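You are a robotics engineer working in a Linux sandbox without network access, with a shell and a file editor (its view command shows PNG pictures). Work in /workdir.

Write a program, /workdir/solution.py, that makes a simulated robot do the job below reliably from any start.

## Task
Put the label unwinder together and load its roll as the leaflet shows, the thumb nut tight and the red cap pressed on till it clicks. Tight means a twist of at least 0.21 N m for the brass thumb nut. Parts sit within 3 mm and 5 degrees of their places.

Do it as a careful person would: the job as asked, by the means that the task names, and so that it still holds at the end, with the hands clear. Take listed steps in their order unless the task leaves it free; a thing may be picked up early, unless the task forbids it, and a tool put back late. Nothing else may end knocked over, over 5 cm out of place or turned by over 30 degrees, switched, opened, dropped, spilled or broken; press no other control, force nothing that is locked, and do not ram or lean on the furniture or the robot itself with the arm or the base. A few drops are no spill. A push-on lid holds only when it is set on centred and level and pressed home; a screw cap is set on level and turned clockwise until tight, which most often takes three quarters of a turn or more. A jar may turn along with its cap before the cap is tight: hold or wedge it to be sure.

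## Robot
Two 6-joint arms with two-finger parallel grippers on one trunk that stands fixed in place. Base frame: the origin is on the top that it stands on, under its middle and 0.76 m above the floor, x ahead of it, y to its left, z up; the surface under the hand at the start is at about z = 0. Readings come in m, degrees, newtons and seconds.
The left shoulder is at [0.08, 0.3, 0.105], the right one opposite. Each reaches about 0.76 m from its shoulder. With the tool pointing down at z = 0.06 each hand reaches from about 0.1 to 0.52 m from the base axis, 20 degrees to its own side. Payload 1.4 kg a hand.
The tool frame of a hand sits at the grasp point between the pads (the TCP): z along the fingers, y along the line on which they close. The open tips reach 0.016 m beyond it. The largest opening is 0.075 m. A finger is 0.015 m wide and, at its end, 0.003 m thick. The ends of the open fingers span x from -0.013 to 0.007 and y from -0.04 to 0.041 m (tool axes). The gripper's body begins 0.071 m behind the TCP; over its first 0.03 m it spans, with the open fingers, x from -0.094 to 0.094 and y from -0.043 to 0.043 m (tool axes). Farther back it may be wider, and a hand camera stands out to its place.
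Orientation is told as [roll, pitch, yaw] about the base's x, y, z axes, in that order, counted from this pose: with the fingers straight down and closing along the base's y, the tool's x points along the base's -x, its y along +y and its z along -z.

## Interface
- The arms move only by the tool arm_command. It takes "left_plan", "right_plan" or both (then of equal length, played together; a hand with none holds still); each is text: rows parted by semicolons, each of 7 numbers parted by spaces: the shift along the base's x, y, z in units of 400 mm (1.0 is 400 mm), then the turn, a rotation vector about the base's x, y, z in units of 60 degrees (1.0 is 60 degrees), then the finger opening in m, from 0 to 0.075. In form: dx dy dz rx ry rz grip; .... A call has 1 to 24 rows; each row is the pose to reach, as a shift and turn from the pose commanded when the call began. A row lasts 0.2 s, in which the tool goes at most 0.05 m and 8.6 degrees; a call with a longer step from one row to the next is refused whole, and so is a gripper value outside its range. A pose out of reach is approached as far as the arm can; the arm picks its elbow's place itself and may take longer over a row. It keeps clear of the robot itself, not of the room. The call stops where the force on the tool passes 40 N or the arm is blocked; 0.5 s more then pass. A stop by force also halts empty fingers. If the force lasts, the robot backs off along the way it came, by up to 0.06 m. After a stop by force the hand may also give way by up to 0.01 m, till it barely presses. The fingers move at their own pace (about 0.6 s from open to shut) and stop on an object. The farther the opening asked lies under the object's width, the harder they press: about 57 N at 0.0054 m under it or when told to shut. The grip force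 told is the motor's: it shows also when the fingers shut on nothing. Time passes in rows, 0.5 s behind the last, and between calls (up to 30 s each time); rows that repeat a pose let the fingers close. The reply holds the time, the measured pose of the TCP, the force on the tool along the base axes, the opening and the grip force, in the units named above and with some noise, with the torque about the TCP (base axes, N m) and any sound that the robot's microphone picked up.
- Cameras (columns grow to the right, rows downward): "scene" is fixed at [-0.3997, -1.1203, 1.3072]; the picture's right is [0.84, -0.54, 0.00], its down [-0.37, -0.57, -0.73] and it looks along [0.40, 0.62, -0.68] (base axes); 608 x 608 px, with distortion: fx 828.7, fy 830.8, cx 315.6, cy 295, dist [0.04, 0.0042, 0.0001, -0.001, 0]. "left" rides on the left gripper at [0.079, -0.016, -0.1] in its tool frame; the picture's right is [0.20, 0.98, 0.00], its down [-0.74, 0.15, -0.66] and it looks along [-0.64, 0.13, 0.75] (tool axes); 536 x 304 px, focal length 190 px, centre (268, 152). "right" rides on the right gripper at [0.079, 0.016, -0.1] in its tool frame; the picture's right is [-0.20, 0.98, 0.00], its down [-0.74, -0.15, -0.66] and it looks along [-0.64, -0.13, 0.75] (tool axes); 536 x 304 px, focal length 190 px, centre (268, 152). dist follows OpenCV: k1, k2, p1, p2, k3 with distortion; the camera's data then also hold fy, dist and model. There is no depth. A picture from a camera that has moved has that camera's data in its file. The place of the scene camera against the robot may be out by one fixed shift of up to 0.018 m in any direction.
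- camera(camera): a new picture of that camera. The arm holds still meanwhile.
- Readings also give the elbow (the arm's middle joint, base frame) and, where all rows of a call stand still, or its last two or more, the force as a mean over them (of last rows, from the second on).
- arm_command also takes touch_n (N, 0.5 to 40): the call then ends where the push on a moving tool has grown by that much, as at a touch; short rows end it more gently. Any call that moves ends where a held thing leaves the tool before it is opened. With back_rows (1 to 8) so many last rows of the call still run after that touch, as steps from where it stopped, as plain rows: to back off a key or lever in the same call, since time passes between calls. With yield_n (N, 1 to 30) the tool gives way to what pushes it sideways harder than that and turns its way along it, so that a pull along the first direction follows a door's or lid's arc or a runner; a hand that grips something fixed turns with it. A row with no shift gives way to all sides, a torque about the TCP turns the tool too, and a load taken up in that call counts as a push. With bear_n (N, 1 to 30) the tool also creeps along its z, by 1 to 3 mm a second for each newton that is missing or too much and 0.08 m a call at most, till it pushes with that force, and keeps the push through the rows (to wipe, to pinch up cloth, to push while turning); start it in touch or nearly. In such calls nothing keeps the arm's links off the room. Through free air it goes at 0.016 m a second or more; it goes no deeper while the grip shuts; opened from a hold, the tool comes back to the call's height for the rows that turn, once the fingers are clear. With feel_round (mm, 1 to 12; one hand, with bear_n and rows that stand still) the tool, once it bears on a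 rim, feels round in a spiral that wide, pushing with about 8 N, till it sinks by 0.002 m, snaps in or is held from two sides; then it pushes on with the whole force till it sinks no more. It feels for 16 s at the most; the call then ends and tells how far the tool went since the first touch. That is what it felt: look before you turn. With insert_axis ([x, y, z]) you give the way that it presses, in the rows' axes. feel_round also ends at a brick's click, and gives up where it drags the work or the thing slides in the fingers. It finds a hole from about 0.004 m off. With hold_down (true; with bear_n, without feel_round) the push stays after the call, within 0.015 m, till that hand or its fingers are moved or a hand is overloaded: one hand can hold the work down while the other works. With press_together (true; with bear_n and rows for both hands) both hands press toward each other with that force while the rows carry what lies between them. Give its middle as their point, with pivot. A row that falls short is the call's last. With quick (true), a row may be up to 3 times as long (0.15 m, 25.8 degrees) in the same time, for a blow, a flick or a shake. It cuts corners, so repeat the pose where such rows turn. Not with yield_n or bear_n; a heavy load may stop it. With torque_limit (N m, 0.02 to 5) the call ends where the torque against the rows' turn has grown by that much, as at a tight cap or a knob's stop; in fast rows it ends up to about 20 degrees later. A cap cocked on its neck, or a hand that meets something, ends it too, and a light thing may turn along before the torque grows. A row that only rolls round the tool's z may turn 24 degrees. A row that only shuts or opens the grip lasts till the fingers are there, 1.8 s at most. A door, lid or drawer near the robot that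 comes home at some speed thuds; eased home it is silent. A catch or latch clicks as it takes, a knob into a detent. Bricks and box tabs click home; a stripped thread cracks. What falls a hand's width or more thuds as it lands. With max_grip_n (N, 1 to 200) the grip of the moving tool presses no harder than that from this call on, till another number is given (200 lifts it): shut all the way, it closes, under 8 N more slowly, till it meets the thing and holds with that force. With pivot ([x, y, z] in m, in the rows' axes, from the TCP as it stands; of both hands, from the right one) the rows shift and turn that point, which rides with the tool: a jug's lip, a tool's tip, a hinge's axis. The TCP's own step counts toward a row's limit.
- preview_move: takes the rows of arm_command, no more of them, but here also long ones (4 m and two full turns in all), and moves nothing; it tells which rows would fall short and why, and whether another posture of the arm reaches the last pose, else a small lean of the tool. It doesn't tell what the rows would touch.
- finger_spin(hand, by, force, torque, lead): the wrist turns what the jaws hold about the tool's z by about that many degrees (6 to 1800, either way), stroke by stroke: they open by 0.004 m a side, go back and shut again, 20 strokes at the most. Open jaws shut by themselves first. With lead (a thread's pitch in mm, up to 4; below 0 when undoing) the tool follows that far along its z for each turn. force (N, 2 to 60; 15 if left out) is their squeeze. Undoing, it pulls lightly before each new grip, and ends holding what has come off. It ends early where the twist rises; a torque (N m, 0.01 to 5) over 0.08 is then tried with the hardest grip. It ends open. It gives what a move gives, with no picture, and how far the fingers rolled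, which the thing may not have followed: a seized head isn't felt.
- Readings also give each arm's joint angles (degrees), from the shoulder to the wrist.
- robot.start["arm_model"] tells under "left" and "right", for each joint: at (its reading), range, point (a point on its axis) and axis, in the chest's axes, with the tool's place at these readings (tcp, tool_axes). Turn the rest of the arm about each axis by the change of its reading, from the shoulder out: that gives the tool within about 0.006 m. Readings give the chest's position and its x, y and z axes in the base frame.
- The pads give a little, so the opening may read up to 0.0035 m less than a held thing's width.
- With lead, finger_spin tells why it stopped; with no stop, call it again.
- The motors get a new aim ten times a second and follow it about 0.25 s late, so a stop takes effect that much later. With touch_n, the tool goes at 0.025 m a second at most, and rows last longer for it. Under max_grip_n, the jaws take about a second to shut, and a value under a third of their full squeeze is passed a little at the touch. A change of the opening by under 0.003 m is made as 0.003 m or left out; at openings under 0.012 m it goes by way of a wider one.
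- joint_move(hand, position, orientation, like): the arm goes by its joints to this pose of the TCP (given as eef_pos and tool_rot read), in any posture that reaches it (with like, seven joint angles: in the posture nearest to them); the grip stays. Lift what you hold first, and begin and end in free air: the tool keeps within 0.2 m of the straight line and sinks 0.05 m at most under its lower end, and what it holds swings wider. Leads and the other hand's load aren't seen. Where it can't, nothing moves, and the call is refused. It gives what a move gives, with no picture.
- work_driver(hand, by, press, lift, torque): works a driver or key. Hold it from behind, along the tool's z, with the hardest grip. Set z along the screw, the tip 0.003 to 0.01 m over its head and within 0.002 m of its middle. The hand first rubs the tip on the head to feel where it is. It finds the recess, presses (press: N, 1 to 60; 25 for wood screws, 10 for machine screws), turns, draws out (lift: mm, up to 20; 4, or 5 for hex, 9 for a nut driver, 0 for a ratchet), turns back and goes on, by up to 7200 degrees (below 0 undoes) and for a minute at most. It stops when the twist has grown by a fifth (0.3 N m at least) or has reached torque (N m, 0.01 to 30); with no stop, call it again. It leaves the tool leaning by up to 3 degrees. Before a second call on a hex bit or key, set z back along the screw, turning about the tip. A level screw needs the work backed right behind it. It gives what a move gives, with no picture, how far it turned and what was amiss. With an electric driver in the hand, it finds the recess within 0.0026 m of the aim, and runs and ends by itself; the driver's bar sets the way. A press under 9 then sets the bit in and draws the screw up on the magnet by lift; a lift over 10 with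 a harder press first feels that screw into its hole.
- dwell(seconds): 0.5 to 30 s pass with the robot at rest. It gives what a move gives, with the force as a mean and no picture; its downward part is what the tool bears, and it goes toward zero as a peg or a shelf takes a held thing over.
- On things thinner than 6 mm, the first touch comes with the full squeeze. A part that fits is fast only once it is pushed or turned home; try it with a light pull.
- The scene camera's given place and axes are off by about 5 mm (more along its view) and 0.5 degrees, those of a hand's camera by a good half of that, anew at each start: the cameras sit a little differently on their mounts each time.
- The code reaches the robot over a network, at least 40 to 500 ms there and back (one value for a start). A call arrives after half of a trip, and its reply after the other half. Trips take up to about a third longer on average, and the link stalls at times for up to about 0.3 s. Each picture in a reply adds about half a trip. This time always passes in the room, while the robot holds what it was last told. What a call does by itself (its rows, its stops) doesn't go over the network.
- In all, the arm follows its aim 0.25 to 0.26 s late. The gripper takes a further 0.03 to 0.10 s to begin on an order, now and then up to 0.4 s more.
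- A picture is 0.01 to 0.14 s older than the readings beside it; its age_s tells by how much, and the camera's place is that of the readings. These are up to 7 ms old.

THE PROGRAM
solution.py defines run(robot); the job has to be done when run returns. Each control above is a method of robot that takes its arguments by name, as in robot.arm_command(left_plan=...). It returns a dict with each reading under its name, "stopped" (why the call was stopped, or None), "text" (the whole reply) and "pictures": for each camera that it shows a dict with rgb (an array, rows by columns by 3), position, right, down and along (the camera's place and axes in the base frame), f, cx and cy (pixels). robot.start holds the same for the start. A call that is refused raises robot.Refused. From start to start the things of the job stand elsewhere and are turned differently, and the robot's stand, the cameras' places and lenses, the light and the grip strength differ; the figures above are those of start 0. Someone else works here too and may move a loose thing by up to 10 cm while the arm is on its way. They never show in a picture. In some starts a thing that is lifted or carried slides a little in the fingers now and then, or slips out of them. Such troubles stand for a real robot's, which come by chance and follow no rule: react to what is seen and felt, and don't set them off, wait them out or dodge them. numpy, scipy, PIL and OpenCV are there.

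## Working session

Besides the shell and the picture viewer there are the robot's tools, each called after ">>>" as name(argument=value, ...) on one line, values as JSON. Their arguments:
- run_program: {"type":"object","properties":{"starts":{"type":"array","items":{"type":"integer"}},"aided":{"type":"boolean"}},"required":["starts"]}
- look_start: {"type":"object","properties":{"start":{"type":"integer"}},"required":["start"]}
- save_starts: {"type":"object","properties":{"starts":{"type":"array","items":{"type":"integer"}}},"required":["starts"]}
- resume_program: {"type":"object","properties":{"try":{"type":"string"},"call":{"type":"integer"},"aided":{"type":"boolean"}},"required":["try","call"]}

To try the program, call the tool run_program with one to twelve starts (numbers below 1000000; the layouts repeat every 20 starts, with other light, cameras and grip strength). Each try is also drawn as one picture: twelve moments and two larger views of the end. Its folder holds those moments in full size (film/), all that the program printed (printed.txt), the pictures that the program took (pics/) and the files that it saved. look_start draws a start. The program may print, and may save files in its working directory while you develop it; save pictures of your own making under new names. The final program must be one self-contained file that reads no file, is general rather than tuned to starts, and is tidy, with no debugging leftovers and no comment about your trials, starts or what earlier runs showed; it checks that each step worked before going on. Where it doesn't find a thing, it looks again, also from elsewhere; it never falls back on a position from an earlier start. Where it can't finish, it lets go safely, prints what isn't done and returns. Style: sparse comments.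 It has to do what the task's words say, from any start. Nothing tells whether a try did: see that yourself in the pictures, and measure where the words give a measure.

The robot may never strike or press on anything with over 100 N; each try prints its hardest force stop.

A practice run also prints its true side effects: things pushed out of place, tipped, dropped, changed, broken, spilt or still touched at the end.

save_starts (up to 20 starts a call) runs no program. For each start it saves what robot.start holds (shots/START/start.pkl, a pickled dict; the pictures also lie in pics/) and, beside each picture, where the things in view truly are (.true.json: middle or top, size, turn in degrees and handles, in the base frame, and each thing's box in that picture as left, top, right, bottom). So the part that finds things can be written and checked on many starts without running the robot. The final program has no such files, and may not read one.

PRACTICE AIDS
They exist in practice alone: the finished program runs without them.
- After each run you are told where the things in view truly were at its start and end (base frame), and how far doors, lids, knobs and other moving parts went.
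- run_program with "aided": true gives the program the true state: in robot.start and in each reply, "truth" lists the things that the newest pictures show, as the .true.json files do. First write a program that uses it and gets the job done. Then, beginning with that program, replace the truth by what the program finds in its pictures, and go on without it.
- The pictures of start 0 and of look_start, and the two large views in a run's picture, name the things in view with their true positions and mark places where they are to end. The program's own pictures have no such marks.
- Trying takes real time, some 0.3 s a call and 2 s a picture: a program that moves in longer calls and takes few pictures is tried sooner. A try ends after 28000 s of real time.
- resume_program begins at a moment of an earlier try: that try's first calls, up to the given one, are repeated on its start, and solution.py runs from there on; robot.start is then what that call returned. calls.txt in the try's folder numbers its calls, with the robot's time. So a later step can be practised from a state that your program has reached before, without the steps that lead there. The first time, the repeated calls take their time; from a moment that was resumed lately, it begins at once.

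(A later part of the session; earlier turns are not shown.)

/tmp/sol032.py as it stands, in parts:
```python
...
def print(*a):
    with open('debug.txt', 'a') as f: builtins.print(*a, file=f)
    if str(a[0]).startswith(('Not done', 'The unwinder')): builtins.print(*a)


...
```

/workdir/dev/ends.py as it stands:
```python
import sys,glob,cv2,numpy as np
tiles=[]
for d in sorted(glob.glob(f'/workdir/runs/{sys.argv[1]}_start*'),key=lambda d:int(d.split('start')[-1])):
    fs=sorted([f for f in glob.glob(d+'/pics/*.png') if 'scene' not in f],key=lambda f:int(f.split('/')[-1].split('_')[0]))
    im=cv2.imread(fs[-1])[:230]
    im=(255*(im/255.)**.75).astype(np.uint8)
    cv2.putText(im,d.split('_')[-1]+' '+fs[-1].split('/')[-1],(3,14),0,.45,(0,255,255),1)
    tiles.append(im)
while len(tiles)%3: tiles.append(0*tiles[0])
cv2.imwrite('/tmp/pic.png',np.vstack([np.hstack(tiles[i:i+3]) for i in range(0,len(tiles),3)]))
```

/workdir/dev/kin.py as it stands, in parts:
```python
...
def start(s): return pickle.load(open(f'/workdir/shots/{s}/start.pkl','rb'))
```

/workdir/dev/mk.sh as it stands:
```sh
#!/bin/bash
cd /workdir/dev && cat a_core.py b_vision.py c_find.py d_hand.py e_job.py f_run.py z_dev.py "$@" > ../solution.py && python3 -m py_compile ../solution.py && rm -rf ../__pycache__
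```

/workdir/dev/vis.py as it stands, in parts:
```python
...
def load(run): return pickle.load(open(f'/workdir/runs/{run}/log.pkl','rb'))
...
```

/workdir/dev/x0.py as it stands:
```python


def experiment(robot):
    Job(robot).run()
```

>>> run_program(starts=[96,97,98,99,100,101,102,103,104,105,106,107])

```text
start 96: the program ran to its end; ended at 921 s after 475 calls; force stops 0; side effects: none; picture: runs/033_start96/film.png
truly, at the start (base frame, m): unwinder base middle [0.337, -0.051, 0.053], turned -47.0 degrees; brake collar middle [0.405, -0.369, 0.01], turned -85.0 degrees; blue hub flange middle [0.299, 0.255, 0.017], turned -96.0 degrees; blank label roll middle [0.495, -0.367, 0.025], turned -85.0 degrees; orange top flange middle [0.427, 0.243, 0.013], turned -96.0 degrees; guide roller middle [0.506, -0.452, 0.029], turned -85.0 degrees; brass thumb nut middle [0.436, -0.447, 0.012], turned -85.0 degrees; red post cap middle [0.377, -0.437, 0.012], turned -85.0 degrees; flange tray middle [0.363, 0.249, 0.005], turned -96.0 degrees; status card middle [0.238, -0.635, 0.033], turned -90.0 degrees; in-progress sign stand middle [0.299, -0.635, 0.026], turned -90.0 degrees; left end divider middle [0.495, 0.444, 0.045], turned -91.0 degrees; unwinder parts tray middle [0.443, -0.412, 0.01], turned -85.0 degrees; status card middle [0.438, -0.635, 0.033], turned -90.0 degrees; status card middle [0.652, 0.329, 0.033], turned -91.0 degrees; done sign stand middle [0.499, -0.635, 0.026], turned -90.0 degrees
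truly, at the end (base frame, m): unwinder base middle [0.337, -0.051, 0.053], turned -47.0 degrees; blue hub flange middle [0.313, -0.026, 0.039], turned -88.0 degrees; orange top flange middle [0.312, -0.025, 0.079], turned -142.0 degrees; guide roller middle [0.369, -0.114, 0.051], turned -36.0 degrees; brass thumb nut middle [0.313, -0.025, 0.096], turned -52.0 degrees; red post cap middle [0.369, -0.114, 0.086], turned -33.0 degrees; flange tray middle [0.363, 0.249, 0.005], turned -95.0 degrees; status card middle [0.238, -0.635, 0.033], turned -90.0 degrees; in-progress sign stand middle [0.299, -0.635, 0.026], turned -90.0 degrees; unwinder parts tray middle [0.443, -0.417, 0.01], turned -85.0 degrees; left end divider middle [0.495, 0.444, 0.045], turned -91.0 degrees; status card middle [0.438, -0.635, 0.033], turned -90.0 degrees; done sign stand middle [0.499, -0.635, 0.026], turned -90.0 degrees; status card middle [0.652, 0.329, 0.033], turned -91.0 degrees
The unwinder is assembled.

start 97: the program ran to its end; ended at 816 s after 467 calls; force stops 0; side effects: none; picture: runs/033_start97/film.png
truly, at the start (base frame, m): unwinder base middle [0.284, -0.059, 0.053], turned 91.0 degrees; brake collar middle [0.433, -0.367, 0.01], turned -89.0 degrees; blue hub flange middle [0.268, 0.277, 0.017], turned -93.0 degrees; blank label roll middle [0.523, -0.371, 0.025], turned -89.0 degrees; orange top flange middle [0.396, 0.27, 0.013], turned -93.0 degrees; guide roller middle [0.529, -0.456, 0.029], turned -89.0 degrees; brass thumb nut middle [0.459, -0.447, 0.012], turned -89.0 degrees; red post cap middle [0.401, -0.433, 0.012], turned -89.0 degrees; flange tray middle [0.332, 0.273, 0.005], turned -93.0 degrees; unwinder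 parts tray middle [0.469, -0.412, 0.01], turned -89.0 degrees; left end divider middle [0.495, 0.444, 0.045], turned -91.0 degrees; label unwinder leaflet middle [0.497, -0.068, 0.133], turned -80.0 degrees; status card middle [0.652, 0.329, 0.033], turned -91.0 degrees; pending sign stand middle [0.713, 0.328, 0.026], turned -91.0 degrees; status card middle [0.438, -0.635, 0.033], turned -90.0 degrees; done sign stand middle [0.499, -0.635, 0.026], turned -90.0 degrees
truly, at the end (base frame, m): unwinder base middle [0.284, -0.059, 0.053], turned 91.0 degrees; blue hub flange middle [0.284, -0.094, 0.039], turned -128.0 degrees; blank label roll middle [0.285, -0.093, 0.05], turned -37.0 degrees; orange top flange middle [0.284, -0.094, 0.079], turned -148.0 degrees; guide roller middle [0.303, 0.009, 0.051], turned -59.0 degrees; brass thumb nut middle [0.284, -0.094, 0.096], turned 8.0 degrees; red post cap middle [0.302, 0.009, 0.086], turned 65.0 degrees; flange tray middle [0.332, 0.273, 0.005], turned -93.0 degrees; status card middle [0.238, -0.635, 0.033], turned -90.0 degrees; in-progress sign stand middle [0.299, -0.635, 0.026], turned -90.0 degrees; left end divider middle [0.495, 0.444, 0.045], turned -91.0 degrees; unwinder parts tray middle [0.469, -0.413, 0.01], turned -89.0 degrees; status card middle [0.438, -0.635, 0.033], turned -90.0 degrees; done sign stand middle [0.499, -0.635, 0.026], turned -90.0 degrees; tall carton middle [0.367, 0.695, 0.143], turned -97.0 degrees
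The unwinder is assembled.

start 98: the program ran to its end; ended at 784 s after 520 calls; force stops 0; side effects: none; picture: runs/033_start98/film.png
truly, at the start (base frame, m): unwinder base middle [0.285, -0.255, 0.053], turned 104.0 degrees; brake collar middle [0.388, -0.524, 0.01], turned -97.0 degrees; blue hub flange middle [0.269, 0.145, 0.017], turned -90.0 degrees; blank label roll middle [0.477, -0.54, 0.025], turned -97.0 degrees; orange top flange middle [0.397, 0.145, 0.013], turned -90.0 degrees; guide roller middle [0.472, -0.625, 0.029], turned -97.0 degrees; brass thumb nut middle [0.403, -0.607, 0.012], turned -97.0 degrees; red post cap middle [0.347, -0.585, 0.012], turned -97.0 degrees; left end divider middle [0.495, 0.294, 0.045], turned -91.0 degrees; status card middle [0.238, -0.785, 0.033], turned -90.0 degrees; flange tray middle [0.333, 0.145, 0.005], turned -90.0 degrees; in-progress sign stand middle [0.299, -0.785, 0.026], turned -90.0 degrees; unwinder parts tray middle [0.417, -0.573, 0.01], turned -97.0 degrees; tall carton middle [0.367, 0.545, 0.143], turned -97.0 degrees; status card middle [0.652, 0.179, 0.033], turned -91.0 degrees; status card middle [0.438, -0.785, 0.033], turned -90.0 degrees
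truly, at the end (base frame, m): unwinder base middle [0.285, -0.255, 0.053], turned 104.0 degrees; blue hub flange middle [0.294, -0.289, 0.039], turned -158.0 degrees; blank label roll middle [0.294, -0.289, 0.05], turned -64.0 degrees; orange top flange middle [0.293, -0.289, 0.079], turned -172.0 degrees; guide roller middle [0.289, -0.184, 0.051], turned -33.0 degrees; brass thumb nut middle [0.293, -0.289, 0.096], turned -69.0 degrees; red post cap middle [0.288, -0.184, 0.086], turned -24.0 degrees; flange tray middle [0.333, 0.145, 0.005], turned -90.0 degrees; left end divider middle [0.495, 0.294, 0.045], turned -91.0 degrees; unwinder parts tray middle [0.417, -0.57, 0.01], turned -97.0 degrees; status card middle [0.238, -0.785, 0.033], turned -90.0 degrees; in-progress sign stand middle [0.299, -0.785, 0.026], turned -90.0 degrees
The unwinder is assembled.

start 99: the program ran to its end; ended at 785 s after 489 calls; force stops 1, the hardest at 59 N; side effects: none; picture: runs/033_start99/film.png
truly, at the start (base frame, m): unwinder base middle [0.211, -0.051, 0.053], turned 38.0 degrees; brake collar middle [0.224, -0.345, 0.01], turned -89.0 degrees; blue hub flange middle [0.241, 0.334, 0.017], turned -105.0 degrees; blank label roll middle [0.314, -0.348, 0.025], turned -89.0 degrees; orange top flange middle [0.365, 0.3, 0.013], turned -105.0 degrees; guide roller middle [0.321, -0.432, 0.029], turned -89.0 degrees; brass thumb nut middle [0.251, -0.424, 0.012], turned -89.0 degrees; red post cap middle [0.192, -0.41, 0.012], turned -89.0 degrees; unwinder parts tray middle [0.26, -0.389, 0.01], turned -89.0 degrees; flange tray middle [0.303, 0.317, 0.005], turned -105.0 degrees; in-progress sign stand middle [0.249, -0.585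, 0.026], turned -90.0 degrees; status card middle [0.188, -0.585, 0.033], turned -90.0 degrees; status card middle [0.388, -0.585, 0.033], turned -90.0 degrees; done sign stand middle [0.449, -0.585, 0.026], turned -90.0 degrees; left end divider middle [0.445, 0.494, 0.045], turned -91.0 degrees; status card middle [0.602, 0.379, 0.033], turned -91.0 degrees
truly, at the end (base frame, m): unwinder base middle [0.211, -0.051, 0.053], turned 38.0 degrees; blue hub flange middle [0.183, -0.072, 0.039], turned 146.0 degrees; orange top flange middle [0.183, -0.072, 0.079], turned 178.0 degrees; guide roller middle [0.277, -0.024, 0.051], turned -6.0 degrees; brass thumb nut middle [0.183, -0.072, 0.096], turned -28.0 degrees; red post cap middle [0.277, -0.025, 0.086], turned 9.0 degrees; flange tray middle [0.303, 0.317, 0.005], turned -105.0 degrees; unwinder parts tray middle [0.26, -0.389, 0.01], turned -89.0 degrees; status card middle [0.188, -0.585, 0.033], turned -90.0 degrees; in-progress sign stand middle [0.249, -0.585, 0.026], turned -90.0 degrees; status card middle [0.388, -0.585, 0.033], turned -90.0 degrees; left end divider middle [0.445, 0.494, 0.045], turned -91.0 degrees; done sign stand middle [0.449, -0.585, 0.026], turned -90.0 degrees; spare lane divider middle [0.465, -0.675, 0.045], turned -90.0 degrees; status card middle [0.602, 0.379, 0.033], turned -91.0 degrees; spare lane divider middle [0.465, -0.725, 0.045], turned -90.0 degrees
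Setback: the orange top flange slipped out of the fingers.
The unwinder is assembled.

start 100: the program ran to its end; ended at 865 s after 480 calls; force stops 0; side effects: none; picture: runs/033_start100/film.png
truly, at the start (base frame, m): unwinder base middle [0.178, 0.052, 0.053], turned 20.0 degrees; brake collar middle [0.398, -0.303, 0.01], turned -79.0 degrees; blue hub flange middle [0.333, 0.404, 0.017], turned -92.0 degrees; blank label roll middle [0.488, -0.291, 0.025], turned -79.0 degrees; orange top flange middle [0.46, 0.399, 0.013], turned -92.0 degrees; guide roller middle [0.509, -0.373, 0.029], turned -79.0 degrees; brass thumb nut middle [0.438, -0.377, 0.012], turned -79.0 degrees; red post cap middle [0.378, -0.373, 0.012], turned -79.0 degrees; unwinder parts tray middle [0.441, -0.341, 0.01], turned -79.0 degrees; flange tray middle [0.396, 0.402, 0.005], turned -92.0 degrees; status card middle [0.438, -0.535, 0.033], turned -90.0 degrees; done sign stand middle [0.499, -0.535, 0.026], turned -90.0 degrees; in-progress sign stand middle [0.299, -0.535, 0.026], turned -90.0 degrees; left end divider middle [0.495, 0.544, 0.045], turned -91.0 degrees; status card middle [0.652, 0.429, 0.033], turned -91.0 degrees; status card middle [0.238, -0.535, 0.033], turned -90.0 degrees
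truly, at the end (base frame, m): unwinder base middle [0.239, -0.003, 0.053], turned 16.0 degrees; blue hub flange middle [0.205, -0.012, 0.039], turned -111.0 degrees; orange top flange middle [0.206, -0.012, 0.079], turned -106.0 degrees; guide roller middle [0.31, -0.003, 0.051], turned -3.0 degrees; brass thumb nut middle [0.205, -0.012, 0.096], turned -22.0 degrees; red post cap middle [0.31, -0.004, 0.086], turned -21.0 degrees; status card middle [0.238, -0.535, 0.033], turned -90.0 degrees; in-progress sign stand middle [0.299, -0.535, 0.026], turned -90.0 degrees; flange tray middle [0.397, 0.401, 0.005], turned -92.0 degrees; status card middle [0.438, -0.535, 0.033], turned -90.0 degrees; unwinder parts tray middle [0.441, -0.342, 0.01], turned -79.0 degrees; done sign stand middle [0.499, -0.535, 0.026], turned -90.0 degrees; left end divider middle [0.495, 0.544, 0.045], turned -91.0 degrees; spare lane divider middle [0.515, -0.625, 0.045], turned -90.0 degrees; label unwinder leaflet middle [0.569, 0.044, 0.133], turned -83.0 degrees; spare lane divider middle [0.515, -0.675, 0.045], turned -90.0 degrees
The unwinder is assembled.

start 101: the program ran to its end; ended at 864 s after 492 calls; force stops 0; side effects: none; picture: runs/033_start101/film.png
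truly, at the start (base frame, m): unwinder base middle [0.215, -0.009, 0.053], turned -145.0 degrees; brake collar middle [0.288, -0.288, 0.01], turned -77.0 degrees; blue hub flange middle [0.31, 0.357, 0.017], turned -84.0 degrees; blank label roll middle [0.376, -0.272, 0.025], turned -77.0 degrees; orange top flange middle [0.437, 0.369, 0.013], turned -84.0 degrees; guide roller middle [0.401, -0.354, 0.029], turned -77.0 degrees; brass thumb nut middle [0.33, -0.36, 0.012], turned -77.0 degrees; red post cap middle [0.27, -0.359, 0.012], turned -77.0 degrees; flange tray middle [0.374, 0.363, 0.005], turned -84.0 degrees; unwinder parts tray middle [0.332, -0.324, 0.01], turned -77.0 degrees; status card middle [0.438, -0.535, 0.033], turned -90.0 degrees; done sign stand middle [0.499, -0.535, 0.026], turned -90.0 degrees; in-progress sign stand middle [0.299, -0.535, 0.026], turned -90.0 degrees; left end divider middle [0.495, 0.544, 0.045], turned -91.0 degrees; status card middle [0.652, 0.429, 0.033], turned -91.0 degrees; status card middle [0.238, -0.535, 0.033], turned -90.0 degrees
truly, at the end (base frame, m): unwinder base middle [0.215, -0.009, 0.053], turned -145.0 degrees; blue hub flange middle [0.244, 0.011, 0.039], turned -158.0 degrees; blank label roll middle [0.245, 0.011, 0.05], turned -136.0 degrees; orange top flange middle [0.244, 0.011, 0.079], turned -156.0 degrees; guide roller middle [0.148, -0.032, 0.051], turned 3.0 degrees; brass thumb nut middle [0.244, 0.011, 0.096], turned -35.0 degrees; red post cap middle [0.148, -0.033, 0.086], turned 10.0 degrees; status card middle [0.238, -0.535, 0.033], turned -90.0 degrees; in-progress sign stand middle [0.299, -0.535, 0.026], turned -90.0 degrees; flange tray middle [0.374, 0.363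, 0.005], turned -85.0 degrees; unwinder parts tray middle [0.333, -0.323, 0.01], turned -77.0 degrees; status card middle [0.438, -0.535, 0.033], turned -90.0 degrees; done sign stand middle [0.499, -0.535, 0.026], turned -90.0 degrees; left end divider middle [0.495, 0.544, 0.045], turned -91.0 degrees; spare lane divider middle [0.515, -0.625, 0.045], turned -90.0 degrees; label unwinder leaflet middle [0.574, 0.041, 0.133], turned -88.0 degrees
Setback: the label roll slipped out of the fingers.
The unwinder is assembled.

start 102: the program ran to its end; ended at 960 s after 523 calls; force stops 0; side effects: none; picture: runs/033_start102/film.png
truly, at the start (base frame, m): unwinder base middle [0.258, -0.152, 0.053], turned 79.0 degrees; brake collar middle [0.228, -0.433, 0.01], turned -94.0 degrees; blue hub flange middle [0.293, 0.243, 0.017], turned -103.0 degrees; blank label roll middle [0.317, -0.445, 0.025], turned -94.0 degrees; orange top flange middle [0.418, 0.215, 0.013], turned -103.0 degrees; guide roller middle [0.316, -0.53, 0.029], turned -94.0 degrees; brass thumb nut middle [0.247, -0.515, 0.012], turned -94.0 degrees; red post cap middle [0.19, -0.496, 0.012], turned -94.0 degrees; unwinder parts tray middle [0.259, -0.481, 0.01], turned -94.0 degrees; flange tray middle [0.356, 0.229, 0.005], turned -103.0 degrees; left end divider middle [0.445, 0.394, 0.045], turned -91.0 degrees; status card middle [0.188, -0.685, 0.033], turned -90.0 degrees; status card middle [0.602, 0.279, 0.033], turned -91.0 degrees; in-progress sign stand middle [0.249, -0.685, 0.026], turned -90.0 degrees; pending sign stand middle [0.663, 0.278, 0.026], turned -91.0 degrees; status card middle [0.388, -0.685, 0.033], turned -90.0 degrees
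truly, at the end (base frame, m): unwinder base middle [0.258, -0.152, 0.053], turned 79.0 degrees; blue hub flange middle [0.252, -0.187, 0.039], turned -172.0 degrees; blank label roll middle [0.252, -0.187, 0.05], turned -31.0 degrees; orange top flange middle [0.252, -0.187, 0.079], turned -160.0 degrees; guide roller middle [0.291, -0.089, 0.051], turned -6.0 degrees; brass thumb nut middle [0.252, -0.187, 0.096], turned -69.0 degrees; red post cap middle [0.29, -0.089, 0.086], turned 8.0 degrees; unwinder parts tray middle [0.259, -0.48, 0.01], turned -95.0 degrees; flange tray middle [0.356, 0.229, 0.005], turned -103.0 degrees; left end divider middle [0.445, 0.394, 0.045], turned -91.0 degrees; status card middle [0.188, -0.685, 0.033], turned -90.0 degrees; in-progress sign stand middle [0.249, -0.685, 0.026], turned -90.0 degrees; status card middle [0.388, -0.685, 0.033], turned -90.0 degrees; tall carton middle [0.317, 0.645, 0.143], turned -97.0 degrees; status card middle [0.602, 0.279, 0.033], turned -91.0 degrees; done sign stand middle [0.449, -0.685, 0.026], turned -90.0 degrees
Setback: the orange top flange is not where it was.
The unwinder is assembled.

start 103: the program ran to its end; ended at 823 s after 513 calls; force stops 0; side effects: none; picture: runs/033_start103/film.png
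truly, at the start (base frame, m): unwinder base middle [0.188, -0.141, 0.053], turned -14.0 degrees; brake collar middle [0.378, -0.515, 0.01], turned -83.0 degrees; blue hub flange middle [0.289, 0.188, 0.017], turned -84.0 degrees; blank label roll middle [0.468, -0.509, 0.025], turned -83.0 degrees; orange top flange middle [0.416, 0.202, 0.013], turned -84.0 degrees; guide roller middle [0.483, -0.593, 0.029], turned -83.0 degrees; brass thumb nut middle [0.412, -0.591, 0.012], turned -83.0 degrees; red post cap middle [0.353, -0.583, 0.012], turned -83.0 degrees; left end divider middle [0.495, 0.344, 0.045], turned -91.0 degrees; flange tray middle [0.353, 0.195, 0.005], turned -84.0 degrees; status card middle [0.238, -0.735, 0.033], turned -90.0 degrees; unwinder parts tray middle [0.418, -0.555, 0.01], turned -83.0 degrees; in-progress sign stand middle [0.299, -0.735, 0.026], turned -90.0 degrees; status card middle [0.652, 0.229, 0.033], turned -91.0 degrees; tall carton middle [0.367, 0.595, 0.143], turned -97.0 degrees; pending sign stand middle [0.713, 0.228, 0.026], turned -91.0 degrees
truly, at the end (base frame, m): unwinder base middle [0.188, -0.141, 0.053], turned -14.0 degrees; blue hub flange middle [0.155, -0.132, 0.039], turned -156.0 degrees; orange top flange middle [0.154, -0.131, 0.079], turned -167.0 degrees; guide roller middle [0.249, -0.177, 0.051], turned -11.0 degrees; brass thumb nut middle [0.154, -0.132, 0.096], turned 88.0 degrees; red post cap middle [0.249, -0.177, 0.086], turned -2.0 degrees; flange tray middle [0.353, 0.195, 0.005], turned -84.0 degrees; left end divider middle [0.495, 0.344, 0.045], turned -91.0 degrees; unwinder parts tray middle [0.418, -0.557, 0.01], turned -83.0 degrees; tall carton middle [0.367, 0.595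, 0.143], turned -97.0 degrees; status card middle [0.238, -0.735, 0.033], turned -90.0 degrees; in-progress sign stand middle [0.299, -0.735, 0.026], turned -90.0 degrees; label unwinder leaflet middle [0.495, -0.199, 0.133], turned -97.0 degrees; status card middle [0.438, -0.735, 0.033], turned -90.0 degrees; status card middle [0.652, 0.229, 0.033], turned -91.0 degrees
Setback: the brake collar is not where it was.
The unwinder is assembled.

start 104: the program ran to its end; ended at 889 s after 589 calls; force stops 0; side effects: none; picture: runs/033_start104/film.png
truly, at the start (base frame, m): unwinder base middle [0.299, -0.199, 0.053], turned -167.0 degrees; brake collar middle [0.232, -0.518, 0.01], turned -106.0 degrees; blue hub flange middle [0.3, 0.146, 0.017], turned -95.0 degrees; blank label roll middle [0.317, -0.547, 0.025], turned -106.0 degrees; orange top flange middle [0.428, 0.134, 0.013], turned -95.0 degrees; guide roller middle [0.299, -0.63, 0.029], turned -106.0 degrees; brass thumb nut middle [0.234, -0.601, 0.012], turned -106.0 degrees; red post cap middle [0.183, -0.571, 0.012], turned -106.0 degrees; left end divider middle [0.445, 0.294, 0.045], turned -91.0 degrees; label unwinder leaflet middle [0.545, -0.216, 0.133], turned -89.0 degrees; flange tray middle [0.364, 0.14, 0.005], turned -95.0 degrees; status card middle [0.602, 0.179, 0.033], turned -91.0 degrees; tall carton middle [0.317, 0.545, 0.143], turned -97.0 degrees; pending sign stand middle [0.663, 0.178, 0.026], turned -91.0 degrees; flat carton middle [0.623, 0.506, 0.053], turned -100.0 degrees; unwinder parts tray middle [0.253, -0.571, 0.01], turned -106.0 degrees
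truly, at the end (base frame, m): unwinder base middle [0.245, -0.228, 0.053], turned -167.0 degrees; blue hub flange middle [0.28, -0.221, 0.039], turned 172.0 degrees; blank label roll middle [0.28, -0.221, 0.05], turned -82.0 degrees; orange top flange middle [0.28, -0.221, 0.079], turned 126.0 degrees; guide roller middle [0.175, -0.224, 0.051], turned -52.0 degrees; brass thumb nut middle [0.279, -0.221, 0.096], turned -80.0 degrees; red post cap middle [0.175, -0.224, 0.086], turned -7.0 degrees; unwinder parts tray middle [0.255, -0.565, 0.01], turned -107.0 degrees; left end divider middle [0.445, 0.294, 0.045], turned -91.0 degrees; tall carton middle [0.317, 0.545, 0.143], turned -97.0 degrees; flange tray middle [0.364, 0.14, 0.005], turned -95.0 degrees; status card middle [0.188, -0.785, 0.033], turned -90.0 degrees; in-progress sign stand middle [0.249, -0.785, 0.026], turned -90.0 degrees; status card middle [0.602, 0.179, 0.033], turned -91.0 degrees; label unwinder leaflet middle [0.545, -0.216, 0.133], turned -89.0 degrees; status card middle [0.388, -0.785, 0.033], turned -90.0 degrees
Setback: the fingers did not get down round the orange top flange.
The unwinder is assembled.

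start 105: the program ran to its end; ended at 758 s after 487 calls; force stops 0; side effects: none; picture: runs/033_start105/film.png
truly, at the start (base frame, m): unwinder base middle [0.251, 0.018, 0.053], turned -146.0 degrees; brake collar middle [0.424, -0.278, 0.01], turned -84.0 degrees; blue hub flange middle [0.227, 0.332, 0.017], turned -94.0 degrees; blank label roll middle [0.514, -0.273, 0.025], turned -84.0 degrees; orange top flange middle [0.355, 0.324, 0.013], turned -94.0 degrees; guide roller middle [0.528, -0.357, 0.029], turned -84.0 degrees; brass thumb nut middle [0.457, -0.355, 0.012], turned -84.0 degrees; red post cap middle [0.398, -0.346, 0.012], turned -84.0 degrees; unwinder parts tray middle [0.463, -0.319, 0.01], turned -84.0 degrees; flange tray middle [0.291, 0.328, 0.005], turned -94.0 degrees; status card middle [0.438, -0.535, 0.033], turned -90.0 degrees; done sign stand middle [0.499, -0.535, 0.026], turned -90.0 degrees; in-progress sign stand middle [0.299, -0.535, 0.026], turned -90.0 degrees; left end divider middle [0.495, 0.544, 0.045], turned -91.0 degrees; status card middle [0.652, 0.429, 0.033], turned -91.0 degrees; status card middle [0.238, -0.535, 0.033], turned -90.0 degrees
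truly, at the end (base frame, m): unwinder base middle [0.251, 0.018, 0.053], turned -146.0 degrees; blue hub flange middle [0.281, 0.037, 0.039], turned -157.0 degrees; blank label roll middle [0.281, 0.038, 0.05], turned -51.0 degrees; orange top flange middle [0.281, 0.037, 0.079], turned -132.0 degrees; guide roller middle [0.183, -0.003, 0.051], turned -7.0 degrees; brass thumb nut middle [0.28, 0.037, 0.096], turned -35.0 degrees; red post cap middle [0.183, -0.003, 0.086], turned -5.0 degrees; flange tray middle [0.291, 0.328, 0.005], turned -94.0 degrees; status card middle [0.238, -0.535, 0.033], turned -90.0 degrees; in-progress sign stand middle [0.299, -0.535, 0.026], turned -90.0 degrees; status card middle [0.438, -0.535, 0.033], turned -90.0 degrees; unwinder parts tray middle [0.465, -0.319, 0.01], turned -83.0 degrees; done sign stand middle [0.499, -0.535, 0.026], turned -90.0 degrees; left end divider middle [0.495, 0.544, 0.045], turned -91.0 degrees; spare lane divider middle [0.515, -0.625, 0.045], turned -90.0 degrees; label unwinder leaflet middle [0.574, 0.028, 0.133], turned -96.0 degrees
The unwinder is assembled.

start 106: the program ran to its end; ended at 838 s after 501 calls; force stops 0; side effects: none; picture: runs/033_start106/film.png
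truly, at the start (base frame, m): unwinder base middle [0.26, -0.09, 0.053], turned 24.0 degrees; brake collar middle [0.408, -0.385, 0.01], turned -91.0 degrees; blue hub flange middle [0.248, 0.244, 0.017], turned -92.0 degrees; blank label roll middle [0.498, -0.391, 0.025], turned -91.0 degrees; orange top flange middle [0.376, 0.239, 0.013], turned -92.0 degrees; guide roller middle [0.502, -0.476, 0.029], turned -91.0 degrees; brass thumb nut middle [0.432, -0.466, 0.012], turned -91.0 degrees; red post cap middle [0.374, -0.45, 0.012], turned -91.0 degrees; flange tray middle [0.312, 0.242, 0.005], turned -92.0 degrees; status card middle [0.238, -0.635, 0.033], turned -90.0 degrees; in-progress sign stand middle [0.299, -0.635, 0.026], turned -90.0 degrees; left end divider middle [0.495, 0.444, 0.045], turned -91.0 degrees; unwinder parts tray middle [0.442, -0.431, 0.01], turned -91.0 degrees; status card middle [0.438, -0.635, 0.033], turned -90.0 degrees; status card middle [0.652, 0.329, 0.033], turned -91.0 degrees; done sign stand middle [0.499, -0.635, 0.026], turned -90.0 degrees
truly, at the end (base frame, m): unwinder base middle [0.26, -0.09, 0.053], turned 24.0 degrees; blue hub flange middle [0.228, -0.104, 0.039], turned -164.0 degrees; blank label roll middle [0.229, -0.105, 0.05], turned -82.0 degrees; orange top flange middle [0.228, -0.104, 0.079], turned -144.0 degrees; guide roller middle [0.331, -0.081, 0.051], turned 9.0 degrees; brass thumb nut middle [0.228, -0.104, 0.096], turned -55.0 degrees; red post cap middle [0.33, -0.081, 0.086], turned -24.0 degrees; flange tray middle [0.312, 0.242, 0.005], turned -92.0 degrees; status card middle [0.238, -0.635, 0.033], turned -90.0 degrees; in-progress sign stand middle [0.299, -0.635, 0.026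], turned -90.0 degrees; unwinder parts tray middle [0.445, -0.425, 0.01], turned -91.0 degrees; left end divider middle [0.495, 0.444, 0.045], turned -91.0 degrees; status card middle [0.438, -0.635, 0.033], turned -90.0 degrees; done sign stand middle [0.499, -0.635, 0.026], turned -90.0 degrees; status card middle [0.652, 0.329, 0.033], turned -91.0 degrees
Setback: the orange top flange is not where it was.
The unwinder is assembled.

start 107: the program ran to its end; ended at 655 s after 455 calls; force stops 0; side effects: none; picture: runs/033_start107/film.png
truly, at the start (base frame, m): unwinder base middle [0.189, -0.036, 0.053], turned 8.0 degrees; brake collar middle [0.41, -0.395, 0.01], turned -80.0 degrees; blue hub flange middle [0.344, 0.303, 0.017], turned -102.0 degrees; blank label roll middle [0.499, -0.385, 0.025], turned -80.0 degrees; orange top flange middle [0.469, 0.277, 0.013], turned -102.0 degrees; guide roller middle [0.519, -0.468, 0.029], turned -80.0 degrees; brass thumb nut middle [0.448, -0.47, 0.012], turned -80.0 degrees; red post cap middle [0.388, -0.465, 0.012], turned -80.0 degrees; flange tray middle [0.406, 0.29, 0.005], turned -102.0 degrees; status card middle [0.238, -0.635, 0.033], turned -90.0 degrees; in-progress sign stand middle [0.299, -0.635, 0.026], turned -90.0 degrees; left end divider middle [0.495, 0.444, 0.045], turned -91.0 degrees; unwinder parts tray middle [0.452, -0.433, 0.01], turned -80.0 degrees; status card middle [0.438, -0.635, 0.033], turned -90.0 degrees; status card middle [0.652, 0.329, 0.033], turned -91.0 degrees; done sign stand middle [0.499, -0.635, 0.026], turned -90.0 degrees
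truly, at the end (base frame, m): unwinder base middle [0.189, -0.036, 0.053], turned 8.0 degrees; blue hub flange middle [0.155, -0.041, 0.039], turned -178.0 degrees; blank label roll middle [0.155, -0.041, 0.05], turned -79.0 degrees; orange top flange middle [0.155, -0.041, 0.079], turned -174.0 degrees; guide roller middle [0.26, -0.045, 0.051], turned -8.0 degrees; brass thumb nut middle [0.155, -0.041, 0.096], turned -22.0 degrees; red post cap middle [0.259, -0.046, 0.086], turned -1.0 degrees; flange tray middle [0.406, 0.29, 0.005], turned -102.0 degrees; status card middle [0.238, -0.635, 0.033], turned -90.0 degrees; in-progress sign stand middle [0.299, -0.635, 0.026], turned -90.0 degrees; unwinder parts tray middle [0.451, -0.433, 0.01], turned -80.0 degrees; left end divider middle [0.495, 0.444, 0.045], turned -91.0 degrees; status card middle [0.438, -0.635, 0.033], turned -90.0 degrees; done sign stand middle [0.499, -0.635, 0.026], turned -90.0 degrees
The unwinder is assembled.
```

```bash
cd /workdir; ls runs/033_start99; head -5 runs/033_start99/calls.txt | cut -c1-250; grep -n -iE "stop|force" runs/033_start99/calls.txt | cut -c1-260 | head -20; echo; grep -n -iE "stop|force" runs/033_start104/calls.txt | cut -c1-260 | head; cd dev; python3 ends.py 033
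```

```text
calls.txt
film
film.png
pics
printed.txt
solution.py
1 2.2 s arm_command
2 4.6 s arm_command
3 8.7 s arm_command
4 8.9 s camera
5 10.6 s arm_command
```

View /tmp/pic.png

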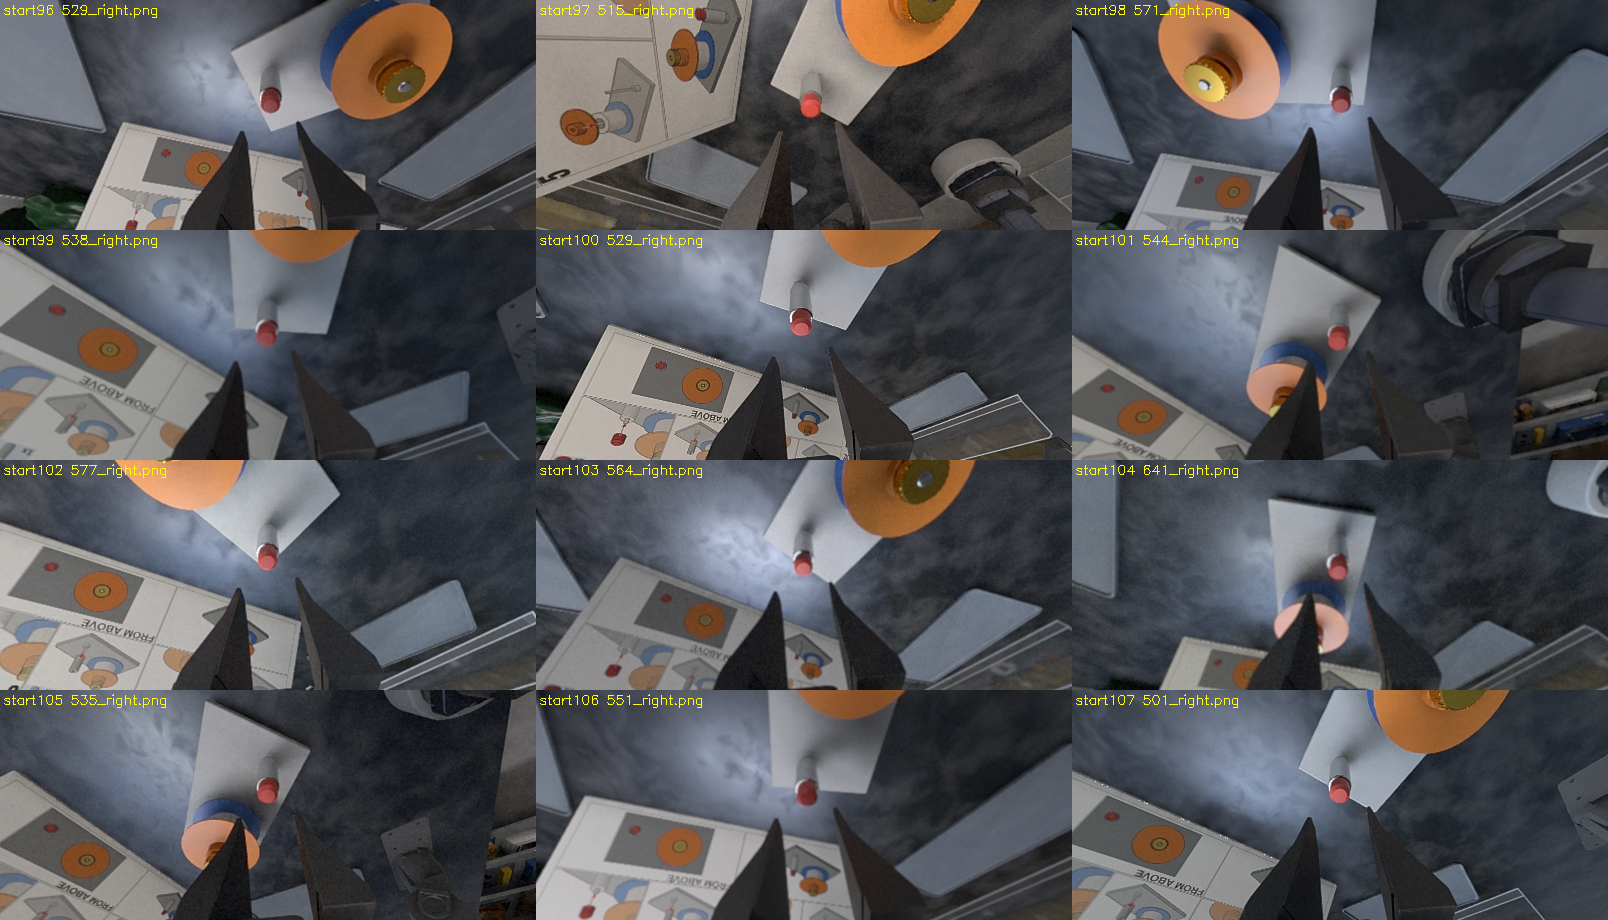

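```bash
cd /workdir/dev; ./mk.sh x0.py; cd ..; tail -32 runs/033_start99/calls.txt | tr '\n' ';'; echo; tail -20 runs/033_start98/calls.txt | tr '\n' ';'
```

```text
458 736.0 s camera;459 737.6 s arm_command;460 737.9 s camera;461 739.0 s arm_command;462 740.0 s arm_command;463 741.2 s arm_command;464 742.1 s arm_command;465 742.4 s camera;466 745.1 s arm_command;467 745.3 s camera;468 747.1 s arm_command;469 747.4 s camera;470 753.1 s arm_command;471 755.4 s arm_command;472 755.7 s camera;473 757.3 s arm_command;474 757.5 s camera;475 758.7 s arm_command;476 758.9 s camera;477 760.2 s arm_command;478 760.4 s camera;479 761.9 s arm_command;480 762.8 s arm_command;481 763.0 s camera;482 764.8 s arm_command;483 767.9 s arm_command;484 771.1 s arm_command;485 775.8 s arm_command;486 777.5 s arm_command;487 778.9 s arm_command;488 779.1 s camera;489 785.0 s arm_command;
501 750.7 s arm_command;502 750.9 s camera;503 756.6 s arm_command;504 758.1 s arm_command;505 758.3 s camera;506 759.8 s arm_command;507 759.9 s camera;508 761.1 s arm_command;509 761.3 s camera;510 762.7 s arm_command;511 763.8 s arm_command;512 763.9 s camera;513 765.5 s arm_command;514 768.6 s arm_command;515 771.6 s arm_command;516 776.3 s arm_command;517 777.9 s arm_command;518 779.4 s arm_command;519 779.6 s camera;520 784.3 s arm_command;
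```

>>> run_program(starts=[99,104])

```text
start 99: the program ran to its end; ended at 797 s after 477 calls; force stops 0; side effects: none; picture: runs/034_start99/film.png
truly, at the start (base frame, m): unwinder base middle [0.211, -0.051, 0.053], turned 38.0 degrees; brake collar middle [0.224, -0.345, 0.01], turned -89.0 degrees; blue hub flange middle [0.241, 0.334, 0.017], turned -105.0 degrees; blank label roll middle [0.314, -0.348, 0.025], turned -89.0 degrees; orange top flange middle [0.365, 0.3, 0.013], turned -105.0 degrees; guide roller middle [0.321, -0.432, 0.029], turned -89.0 degrees; brass thumb nut middle [0.251, -0.424, 0.012], turned -89.0 degrees; red post cap middle [0.192, -0.41, 0.012], turned -89.0 degrees; unwinder parts tray middle [0.26, -0.389, 0.01], turned -89.0 degrees; flange tray middle [0.303, 0.317, 0.005], turned -105.0 degrees; in-progress sign stand middle [0.249, -0.585, 0.026], turned -90.0 degrees; status card middle [0.188, -0.585, 0.033], turned -90.0 degrees; status card middle [0.388, -0.585, 0.033], turned -90.0 degrees; done sign stand middle [0.449, -0.585, 0.026], turned -90.0 degrees; left end divider middle [0.445, 0.494, 0.045], turned -91.0 degrees; status card middle [0.602, 0.379, 0.033], turned -91.0 degrees
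truly, at the end (base frame, m): unwinder base middle [0.211, -0.051, 0.053], turned 38.0 degrees; blue hub flange middle [0.183, -0.072, 0.039], turned 144.0 degrees; orange top flange middle [0.183, -0.072, 0.079], turned -178.0 degrees; guide roller middle [0.277, -0.024, 0.051], turned -55.0 degrees; brass thumb nut middle [0.183, -0.072, 0.096], turned 30.0 degrees; red post cap middle [0.277, -0.025, 0.086], turned 9.0 degrees; flange tray middle [0.303, 0.317, 0.005], turned -105.0 degrees; unwinder parts tray middle [0.259, -0.389, 0.01], turned -89.0 degrees; status card middle [0.188, -0.585, 0.033], turned -90.0 degrees; in-progress sign stand middle [0.249, -0.585, 0.026], turned -90.0 degrees; status card middle [0.388, -0.585, 0.033], turned -90.0 degrees; left end divider middle [0.445, 0.494, 0.045], turned -91.0 degrees; done sign stand middle [0.449, -0.585, 0.026], turned -90.0 degrees; spare lane divider middle [0.465, -0.675, 0.045], turned -90.0 degrees; status card middle [0.602, 0.379, 0.033], turned -91.0 degrees; spare lane divider middle [0.465, -0.725, 0.045], turned -90.0 degrees
The unwinder is assembled.

start 104: the program ran to its end; ended at 898 s after 599 calls; force stops 0; side effects: none; picture: runs/034_start104/film.png
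truly, at the start (base frame, m): unwinder base middle [0.299, -0.199, 0.053], turned -167.0 degrees; brake collar middle [0.232, -0.518, 0.01], turned -106.0 degrees; blue hub flange middle [0.3, 0.146, 0.017], turned -95.0 degrees; blank label roll middle [0.317, -0.547, 0.025], turned -106.0 degrees; orange top flange middle [0.428, 0.134, 0.013], turned -95.0 degrees; guide roller middle [0.299, -0.63, 0.029], turned -106.0 degrees; brass thumb nut middle [0.234, -0.601, 0.012], turned -106.0 degrees; red post cap middle [0.183, -0.571, 0.012], turned -106.0 degrees; left end divider middle [0.445, 0.294, 0.045], turned -91.0 degrees; label unwinder leaflet middle [0.545, -0.216, 0.133], turned -89.0 degrees; flange tray middle [0.364, 0.14, 0.005], turned -95.0 degrees; status card middle [0.602, 0.179, 0.033], turned -91.0 degrees; tall carton middle [0.317, 0.545, 0.143], turned -97.0 degrees; pending sign stand middle [0.663, 0.178, 0.026], turned -91.0 degrees; flat carton middle [0.623, 0.506, 0.053], turned -100.0 degrees; unwinder parts tray middle [0.253, -0.571, 0.01], turned -106.0 degrees
truly, at the end (base frame, m): unwinder base middle [0.299, -0.199, 0.053], turned -167.0 degrees; blue hub flange middle [0.333, -0.191, 0.039], turned -151.0 degrees; blank label roll middle [0.334, -0.192, 0.05], turned -55.0 degrees; orange top flange middle [0.333, -0.192, 0.079], turned -164.0 degrees; guide roller middle [0.228, -0.195, 0.051], turned -20.0 degrees; brass thumb nut middle [0.333, -0.191, 0.096], turned -80.0 degrees; red post cap middle [0.228, -0.196, 0.086], turned -5.0 degrees; unwinder parts tray middle [0.26, -0.567, 0.01], turned -108.0 degrees; left end divider middle [0.445, 0.294, 0.045], turned -91.0 degrees; tall carton middle [0.317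, 0.545, 0.143], turned -97.0 degrees; flange tray middle [0.364, 0.14, 0.005], turned -95.0 degrees; status card middle [0.188, -0.785, 0.033], turned -90.0 degrees; in-progress sign stand middle [0.249, -0.785, 0.026], turned -90.0 degrees; status card middle [0.602, 0.179, 0.033], turned -91.0 degrees; label unwinder leaflet middle [0.545, -0.216, 0.133], turned -89.0 degrees; status card middle [0.388, -0.785, 0.033], turned -90.0 degrees
The unwinder is assembled.
```

```bash
cd /workdir; grep Setback runs/034_*/debug.txt; grep -E "CHECKPOINT| plan " runs/034_start99/debug.txt; ls runs/033_start99/pics | head -12; cat runs/033_start99/pics/$(ls runs/033_start99/pics | grep json | sed -n 20p) | cut -c1-500; cat > dev/tl.py <<'EOF'
import sys,glob,json
d='/workdir/runs/'+sys.argv[1]; a,b=int(sys.argv[2]),int(sys.argv[3])
fs=sorted([f for f in glob.glob(d+'/pics/*.json') if not f.split('/')[-1].startswith('000')],key=lambda f:int(f.split('/')[-1].split('_')[0]))
k=0;last=0;out=''
for l in open(d+'/calls.txt'):
    n,t,_,name=l.split()[:4]; n=int(n);t=float(t)
    if name=='camera':
        j=json.load(open(fs[k])); 
        if a<=n<=b: out+=f"#{n} {fs[k].split('/')[-1][:-5]} {[round(v*1e3) for v in j['position']]}\n"
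        k+=1
    elif a<=n<=b: out+=f"{name[0]}{t-last:.1f} "
    last=t
print(out, k, len(fs))
EOF
python3 dev/tl.py 033_start99 205 300
```

```text
runs/034_start104/debug.txt:Setback: the brake collar is not where it was.
runs/034_start104/debug.txt:Setback: the base is not where it was.
runs/034_start99/debug.txt:Setback: the guide roller slipped out of the fingers.
#70 plan brake collar ('right', 0)
CHECKPOINT brake 107
#110 plan blue hub flange ('left', 10)
CHECKPOINT hub 157
#160 plan label roll ('right', 0)
CHECKPOINT label 187
#191 plan orange top flange ('left', 10)
CHECKPOINT top 223
#226 plan thumb nut ('right', 0)
CHECKPOINT thumb 380
#382 plan guide roller ('right', 0)
#408 plan guide roller ('right', 0)
CHECKPOINT guide 442
#445 plan red cap ('right', 0)
CHECKPOINT red 476
000_left.json
000_left.png
000_right.json
000_right.png
000_scene.json
000_scene.png
005_right.json
005_right.png
007_right.json
007_right.png
009_right.json
009_right.png
{"position": [0.2207, 0.2249, 0.2494], "right": [0.1707, 0.9853, 0.0028], "down": [0.7315, -0.1286, 0.6696], "along": [0.6601, -0.1122, -0.7428], "f": 189.8, "cx": 268.0, "cy": 152.0, "age_s": 0.025}
a1.7 #206 238_left [266, 284, 133]
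a1.1 a1.1 a1.1 a1.0 a0.9 #212 244_left [267, 286, 108]
a2.9 #214 247_left [266, 286, 107]
a1.9 #216 249_left [265, 286, 162]
a4.5 a1.7 a1.1 a1.0 #221 254_left [134, 145, 249]
a3.7 #223 256_left [182, 58, 172]
a3.5 #225 259_left [161, 170, 130]
a3.5 #227 261_left [272, 177, 174]
a3.5 #229 263_left [183, 151, 170]
a5.3 #231 265_left [174, 160, 172]
a1.9 #233 267_left [171, 162, 136]
a1.3 a1.1 a1.2 a0.9 #238 273_left [172, 162, 112]
a3.3 #240 275_left [172, 161, 111]
a2.9 #242 277_left [172, 162, 167]
a4.0 #244 279_left [141, 11, 247]
a1.4 #246 281_left [139, 10, 231]
a1.2 #248 283_left [139, 11, 228]
a1.2 #250 286_left [139, 10, 225]
a1.2 #252 288_left [139, 10, 225]
a1.4 a1.2 a1.1 a1.1 a1.1 a0.9 #259 295_left [139, 10, 186]
a1.9 a1.3 #262 298_left [140, 14, 237]
a5.6 a1.3 #265 302_right [119, -317, 247]
a3.3 #267 304_right [174, -388, 180]
a1.8 a1.0 a1.0 #271 308_right [172, -390, 143]
a1.2 a1.2 a1.1 a1.1 a1.0 #277 314_right [174, -390, 120]
a2.8 #279 316_right [174, -390, 118]
a2.3 #281 318_right [173, -389, 176]
a5.9 a1.1 #284 322_right [119, -136, 248]
a1.5 #286 324_right [119, -135, 233]
a1.3 #288 326_right [118, -135, 229]
a1.6 a1.1 a0.9 #292 330_right [119, -134, 212]
a2.0 a1.2 #295 333_right [119, -136, 246]
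a1.9 #297 335_right [80, -209, 250]
a1.9 a0.9 #300 338_right [123, -129, 247]
 149 149
```

```bash
cd /workdir; cat > solution.py <<'EOF'
def run(robot):
    print(robot.start["text"])
    raise SystemError("inspection only")
EOF
python3 dev/tl.py 033_start104 225 345 | head -70
```

```text
#225 259_left [130, 94, 248]
a4.3 #227 261_left [344, 143, 183]
a1.6 a0.9 a1.0 #231 265_left [343, 143, 147]
a1.0 a1.1 a1.2 a0.8 a0.9 a1.1 #238 272_left [343, 143, 120]
a2.6 #240 275_left [343, 144, 121]
a1.8 #242 277_left [342, 144, 176]
a5.9 a1.0 #245 280_left [251, 23, 176]
a1.4 a0.9 a1.1 a1.0 a1.1 a0.9 a0.8 a0.9 a0.9 a1.7 a0.8 a1.9 a4.8 a0.9 a4.5 #261 297_right [203, -150, 244]
a3.0 #263 300_right [266, -78, 186]
a1.6 a0.9 a0.9 #267 304_right [266, -80, 147]
a1.0 a0.9 a0.9 a1.0 a1.1 a2.1 a1.0 a1.7 #276 313_right [205, -148, 246]
a4.0 #278 315_right [316, -119, 182]
a1.7 #280 318_right [317, -114, 146]
a1.1 a1.1 a1.1 a0.9 #285 323_right [316, -114, 122]
a2.6 #287 325_right [317, -114, 123]
a2.0 #289 327_right [318, -114, 175]
a4.9 a0.9 #292 330_right [202, -238, 254]
a1.5 #294 332_right [203, -236, 243]
a1.3 #296 334_right [206, -235, 237]
a1.5 a1.2 a1.0 a1.1 a1.1 a0.9 #303 342_right [205, -235, 198]
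a2.0 a1.3 #306 345_right [207, -236, 250]
a4.5 #308 347_right [185, -425, 252]
a4.1 #310 349_right [183, -543, 190]
a1.7 #312 351_right [182, -545, 155]
a1.2 a1.1 a1.0 a0.9 a0.8 #318 358_right [182, -545, 130]
a2.9 #320 360_right [183, -545, 130]
a2.0 #322 362_right [182, -544, 184]
a5.9 a1.5 #325 365_right [208, -235, 257]
a1.5 #327 367_right [207, -236, 248]
a1.3 #329 369_right [207, -235, 241]
a1.5 a1.1 a0.8 #333 374_right [208, -236, 224]
a2.0 a1.0 #336 377_right [207, -236, 255]
a1.8 #338 379_right [114, -268, 242]
a1.8 #340 381_right [210, -236, 256]
a1.7 a0.8 a1.7 a3.1 #345 386_right [301, -312, 204]
 153 153
```

>>> resume_program(try="033_start99", call=217)

```text
start 99: the program crashed; ended at 300 s after 0 calls; force stops 1, the hardest at 59 N; side effects: none; picture: runs/035_start99/film.png
truly, at the start (base frame, m): unwinder base middle [0.211, -0.051, 0.053], turned 38.0 degrees; brake collar middle [0.224, -0.345, 0.01], turned -89.0 degrees; blue hub flange middle [0.241, 0.334, 0.017], turned -105.0 degrees; blank label roll middle [0.314, -0.348, 0.025], turned -89.0 degrees; orange top flange middle [0.365, 0.3, 0.013], turned -105.0 degrees; guide roller middle [0.321, -0.432, 0.029], turned -89.0 degrees; brass thumb nut middle [0.251, -0.424, 0.012], turned -89.0 degrees; red post cap middle [0.192, -0.41, 0.012], turned -89.0 degrees; unwinder parts tray middle [0.26, -0.389, 0.01], turned -89.0 degrees; flange tray middle [0.303, 0.317, 0.005], turned -105.0 degrees; in-progress sign stand middle [0.249, -0.585, 0.026], turned -90.0 degrees; status card middle [0.188, -0.585, 0.033], turned -90.0 degrees; status card middle [0.388, -0.585, 0.033], turned -90.0 degrees; done sign stand middle [0.449, -0.585, 0.026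], turned -90.0 degrees; left end divider middle [0.445, 0.494, 0.045], turned -91.0 degrees; status card middle [0.602, 0.379, 0.033], turned -91.0 degrees
truly, at the end (base frame, m): unwinder base middle [0.211, -0.05, 0.053], turned 38.0 degrees; orange top flange middle [0.25, 0.104, 0.016], turned -158.0 degrees; guide roller middle [0.321, -0.432, 0.029], turned -89.0 degrees; brass thumb nut middle [0.251, -0.424, 0.012], turned -89.0 degrees; red post cap middle [0.192, -0.411, 0.012], turned -89.0 degrees; unwinder parts tray middle [0.26, -0.389, 0.01], turned -89.0 degrees; status card middle [0.188, -0.585, 0.033], turned -90.0 degrees; in-progress sign stand middle [0.249, -0.585, 0.026], turned -90.0 degrees; flange tray middle [0.303, 0.317, 0.005], turned -105.0 degrees; status card middle [0.388, -0.585, 0.033], turned -90.0 degrees; label unwinder leaflet middle [0.509, -0.063, 0.133], turned -92.0 degrees; done sign stand middle [0.449, -0.585, 0.026], turned -90.0 degrees; spare lane divider middle [0.465, -0.675, 0.045], turned -90.0 degrees; spare lane divider middle [0.465, -0.725, 0.045], turned -90.0 degrees
t: 299.8
left_eef_pos: [0.2208, 0.0745, 0.1546]
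left_tool_rot: [0.0, -12.3, -56.5]
left_ft_force: [0.7, -0.8, -0.4]
left_wrist_torque: [0.03, 0.0, -0.03]
left_opening: 0.0105
left_finger_force: 0.0
left_joint angles: [54.6, -0.3, 0.0, 97.3, 70.7, 89.6, -1.8]
left_elbow: [0.071, 0.285, 0.369]
right_eef_pos: [0.1809, -0.4455, 0.18]
right_tool_rot: [-0.9, -12.4, -52.1]
right_ft_force: [0.0, 0.1, 0.6]
right_wrist_torque: [0.0, 0.0, 0.02]
right_opening: 0.0747
right_finger_force: 0.2
right_joint angles: [-49.5, -18.1, 0.0, 106.2, 79.6, 91.5, 2.5]
right_elbow: [0.0201, -0.2532, 0.3561]
left joints allow a turn about the tool's z of: [120.0, -120.0]
chest position: [0.0, -0.0, 0.1051]
chest axes: [[1.0, 0.0, 0.0], [0.0, 1.0, 0.0], [0.0, 0.0, 1.0]]
heard: thud
stops so far: 1, the hardest at 59 N
stopped in row 17 (left hand): the held thing left the tool; the commanded pose is now the measured one
Traceback (most recent call last):
  File "solution.py", line 3, in run
    raise SystemError("inspection only")
SystemError: inspection only
```

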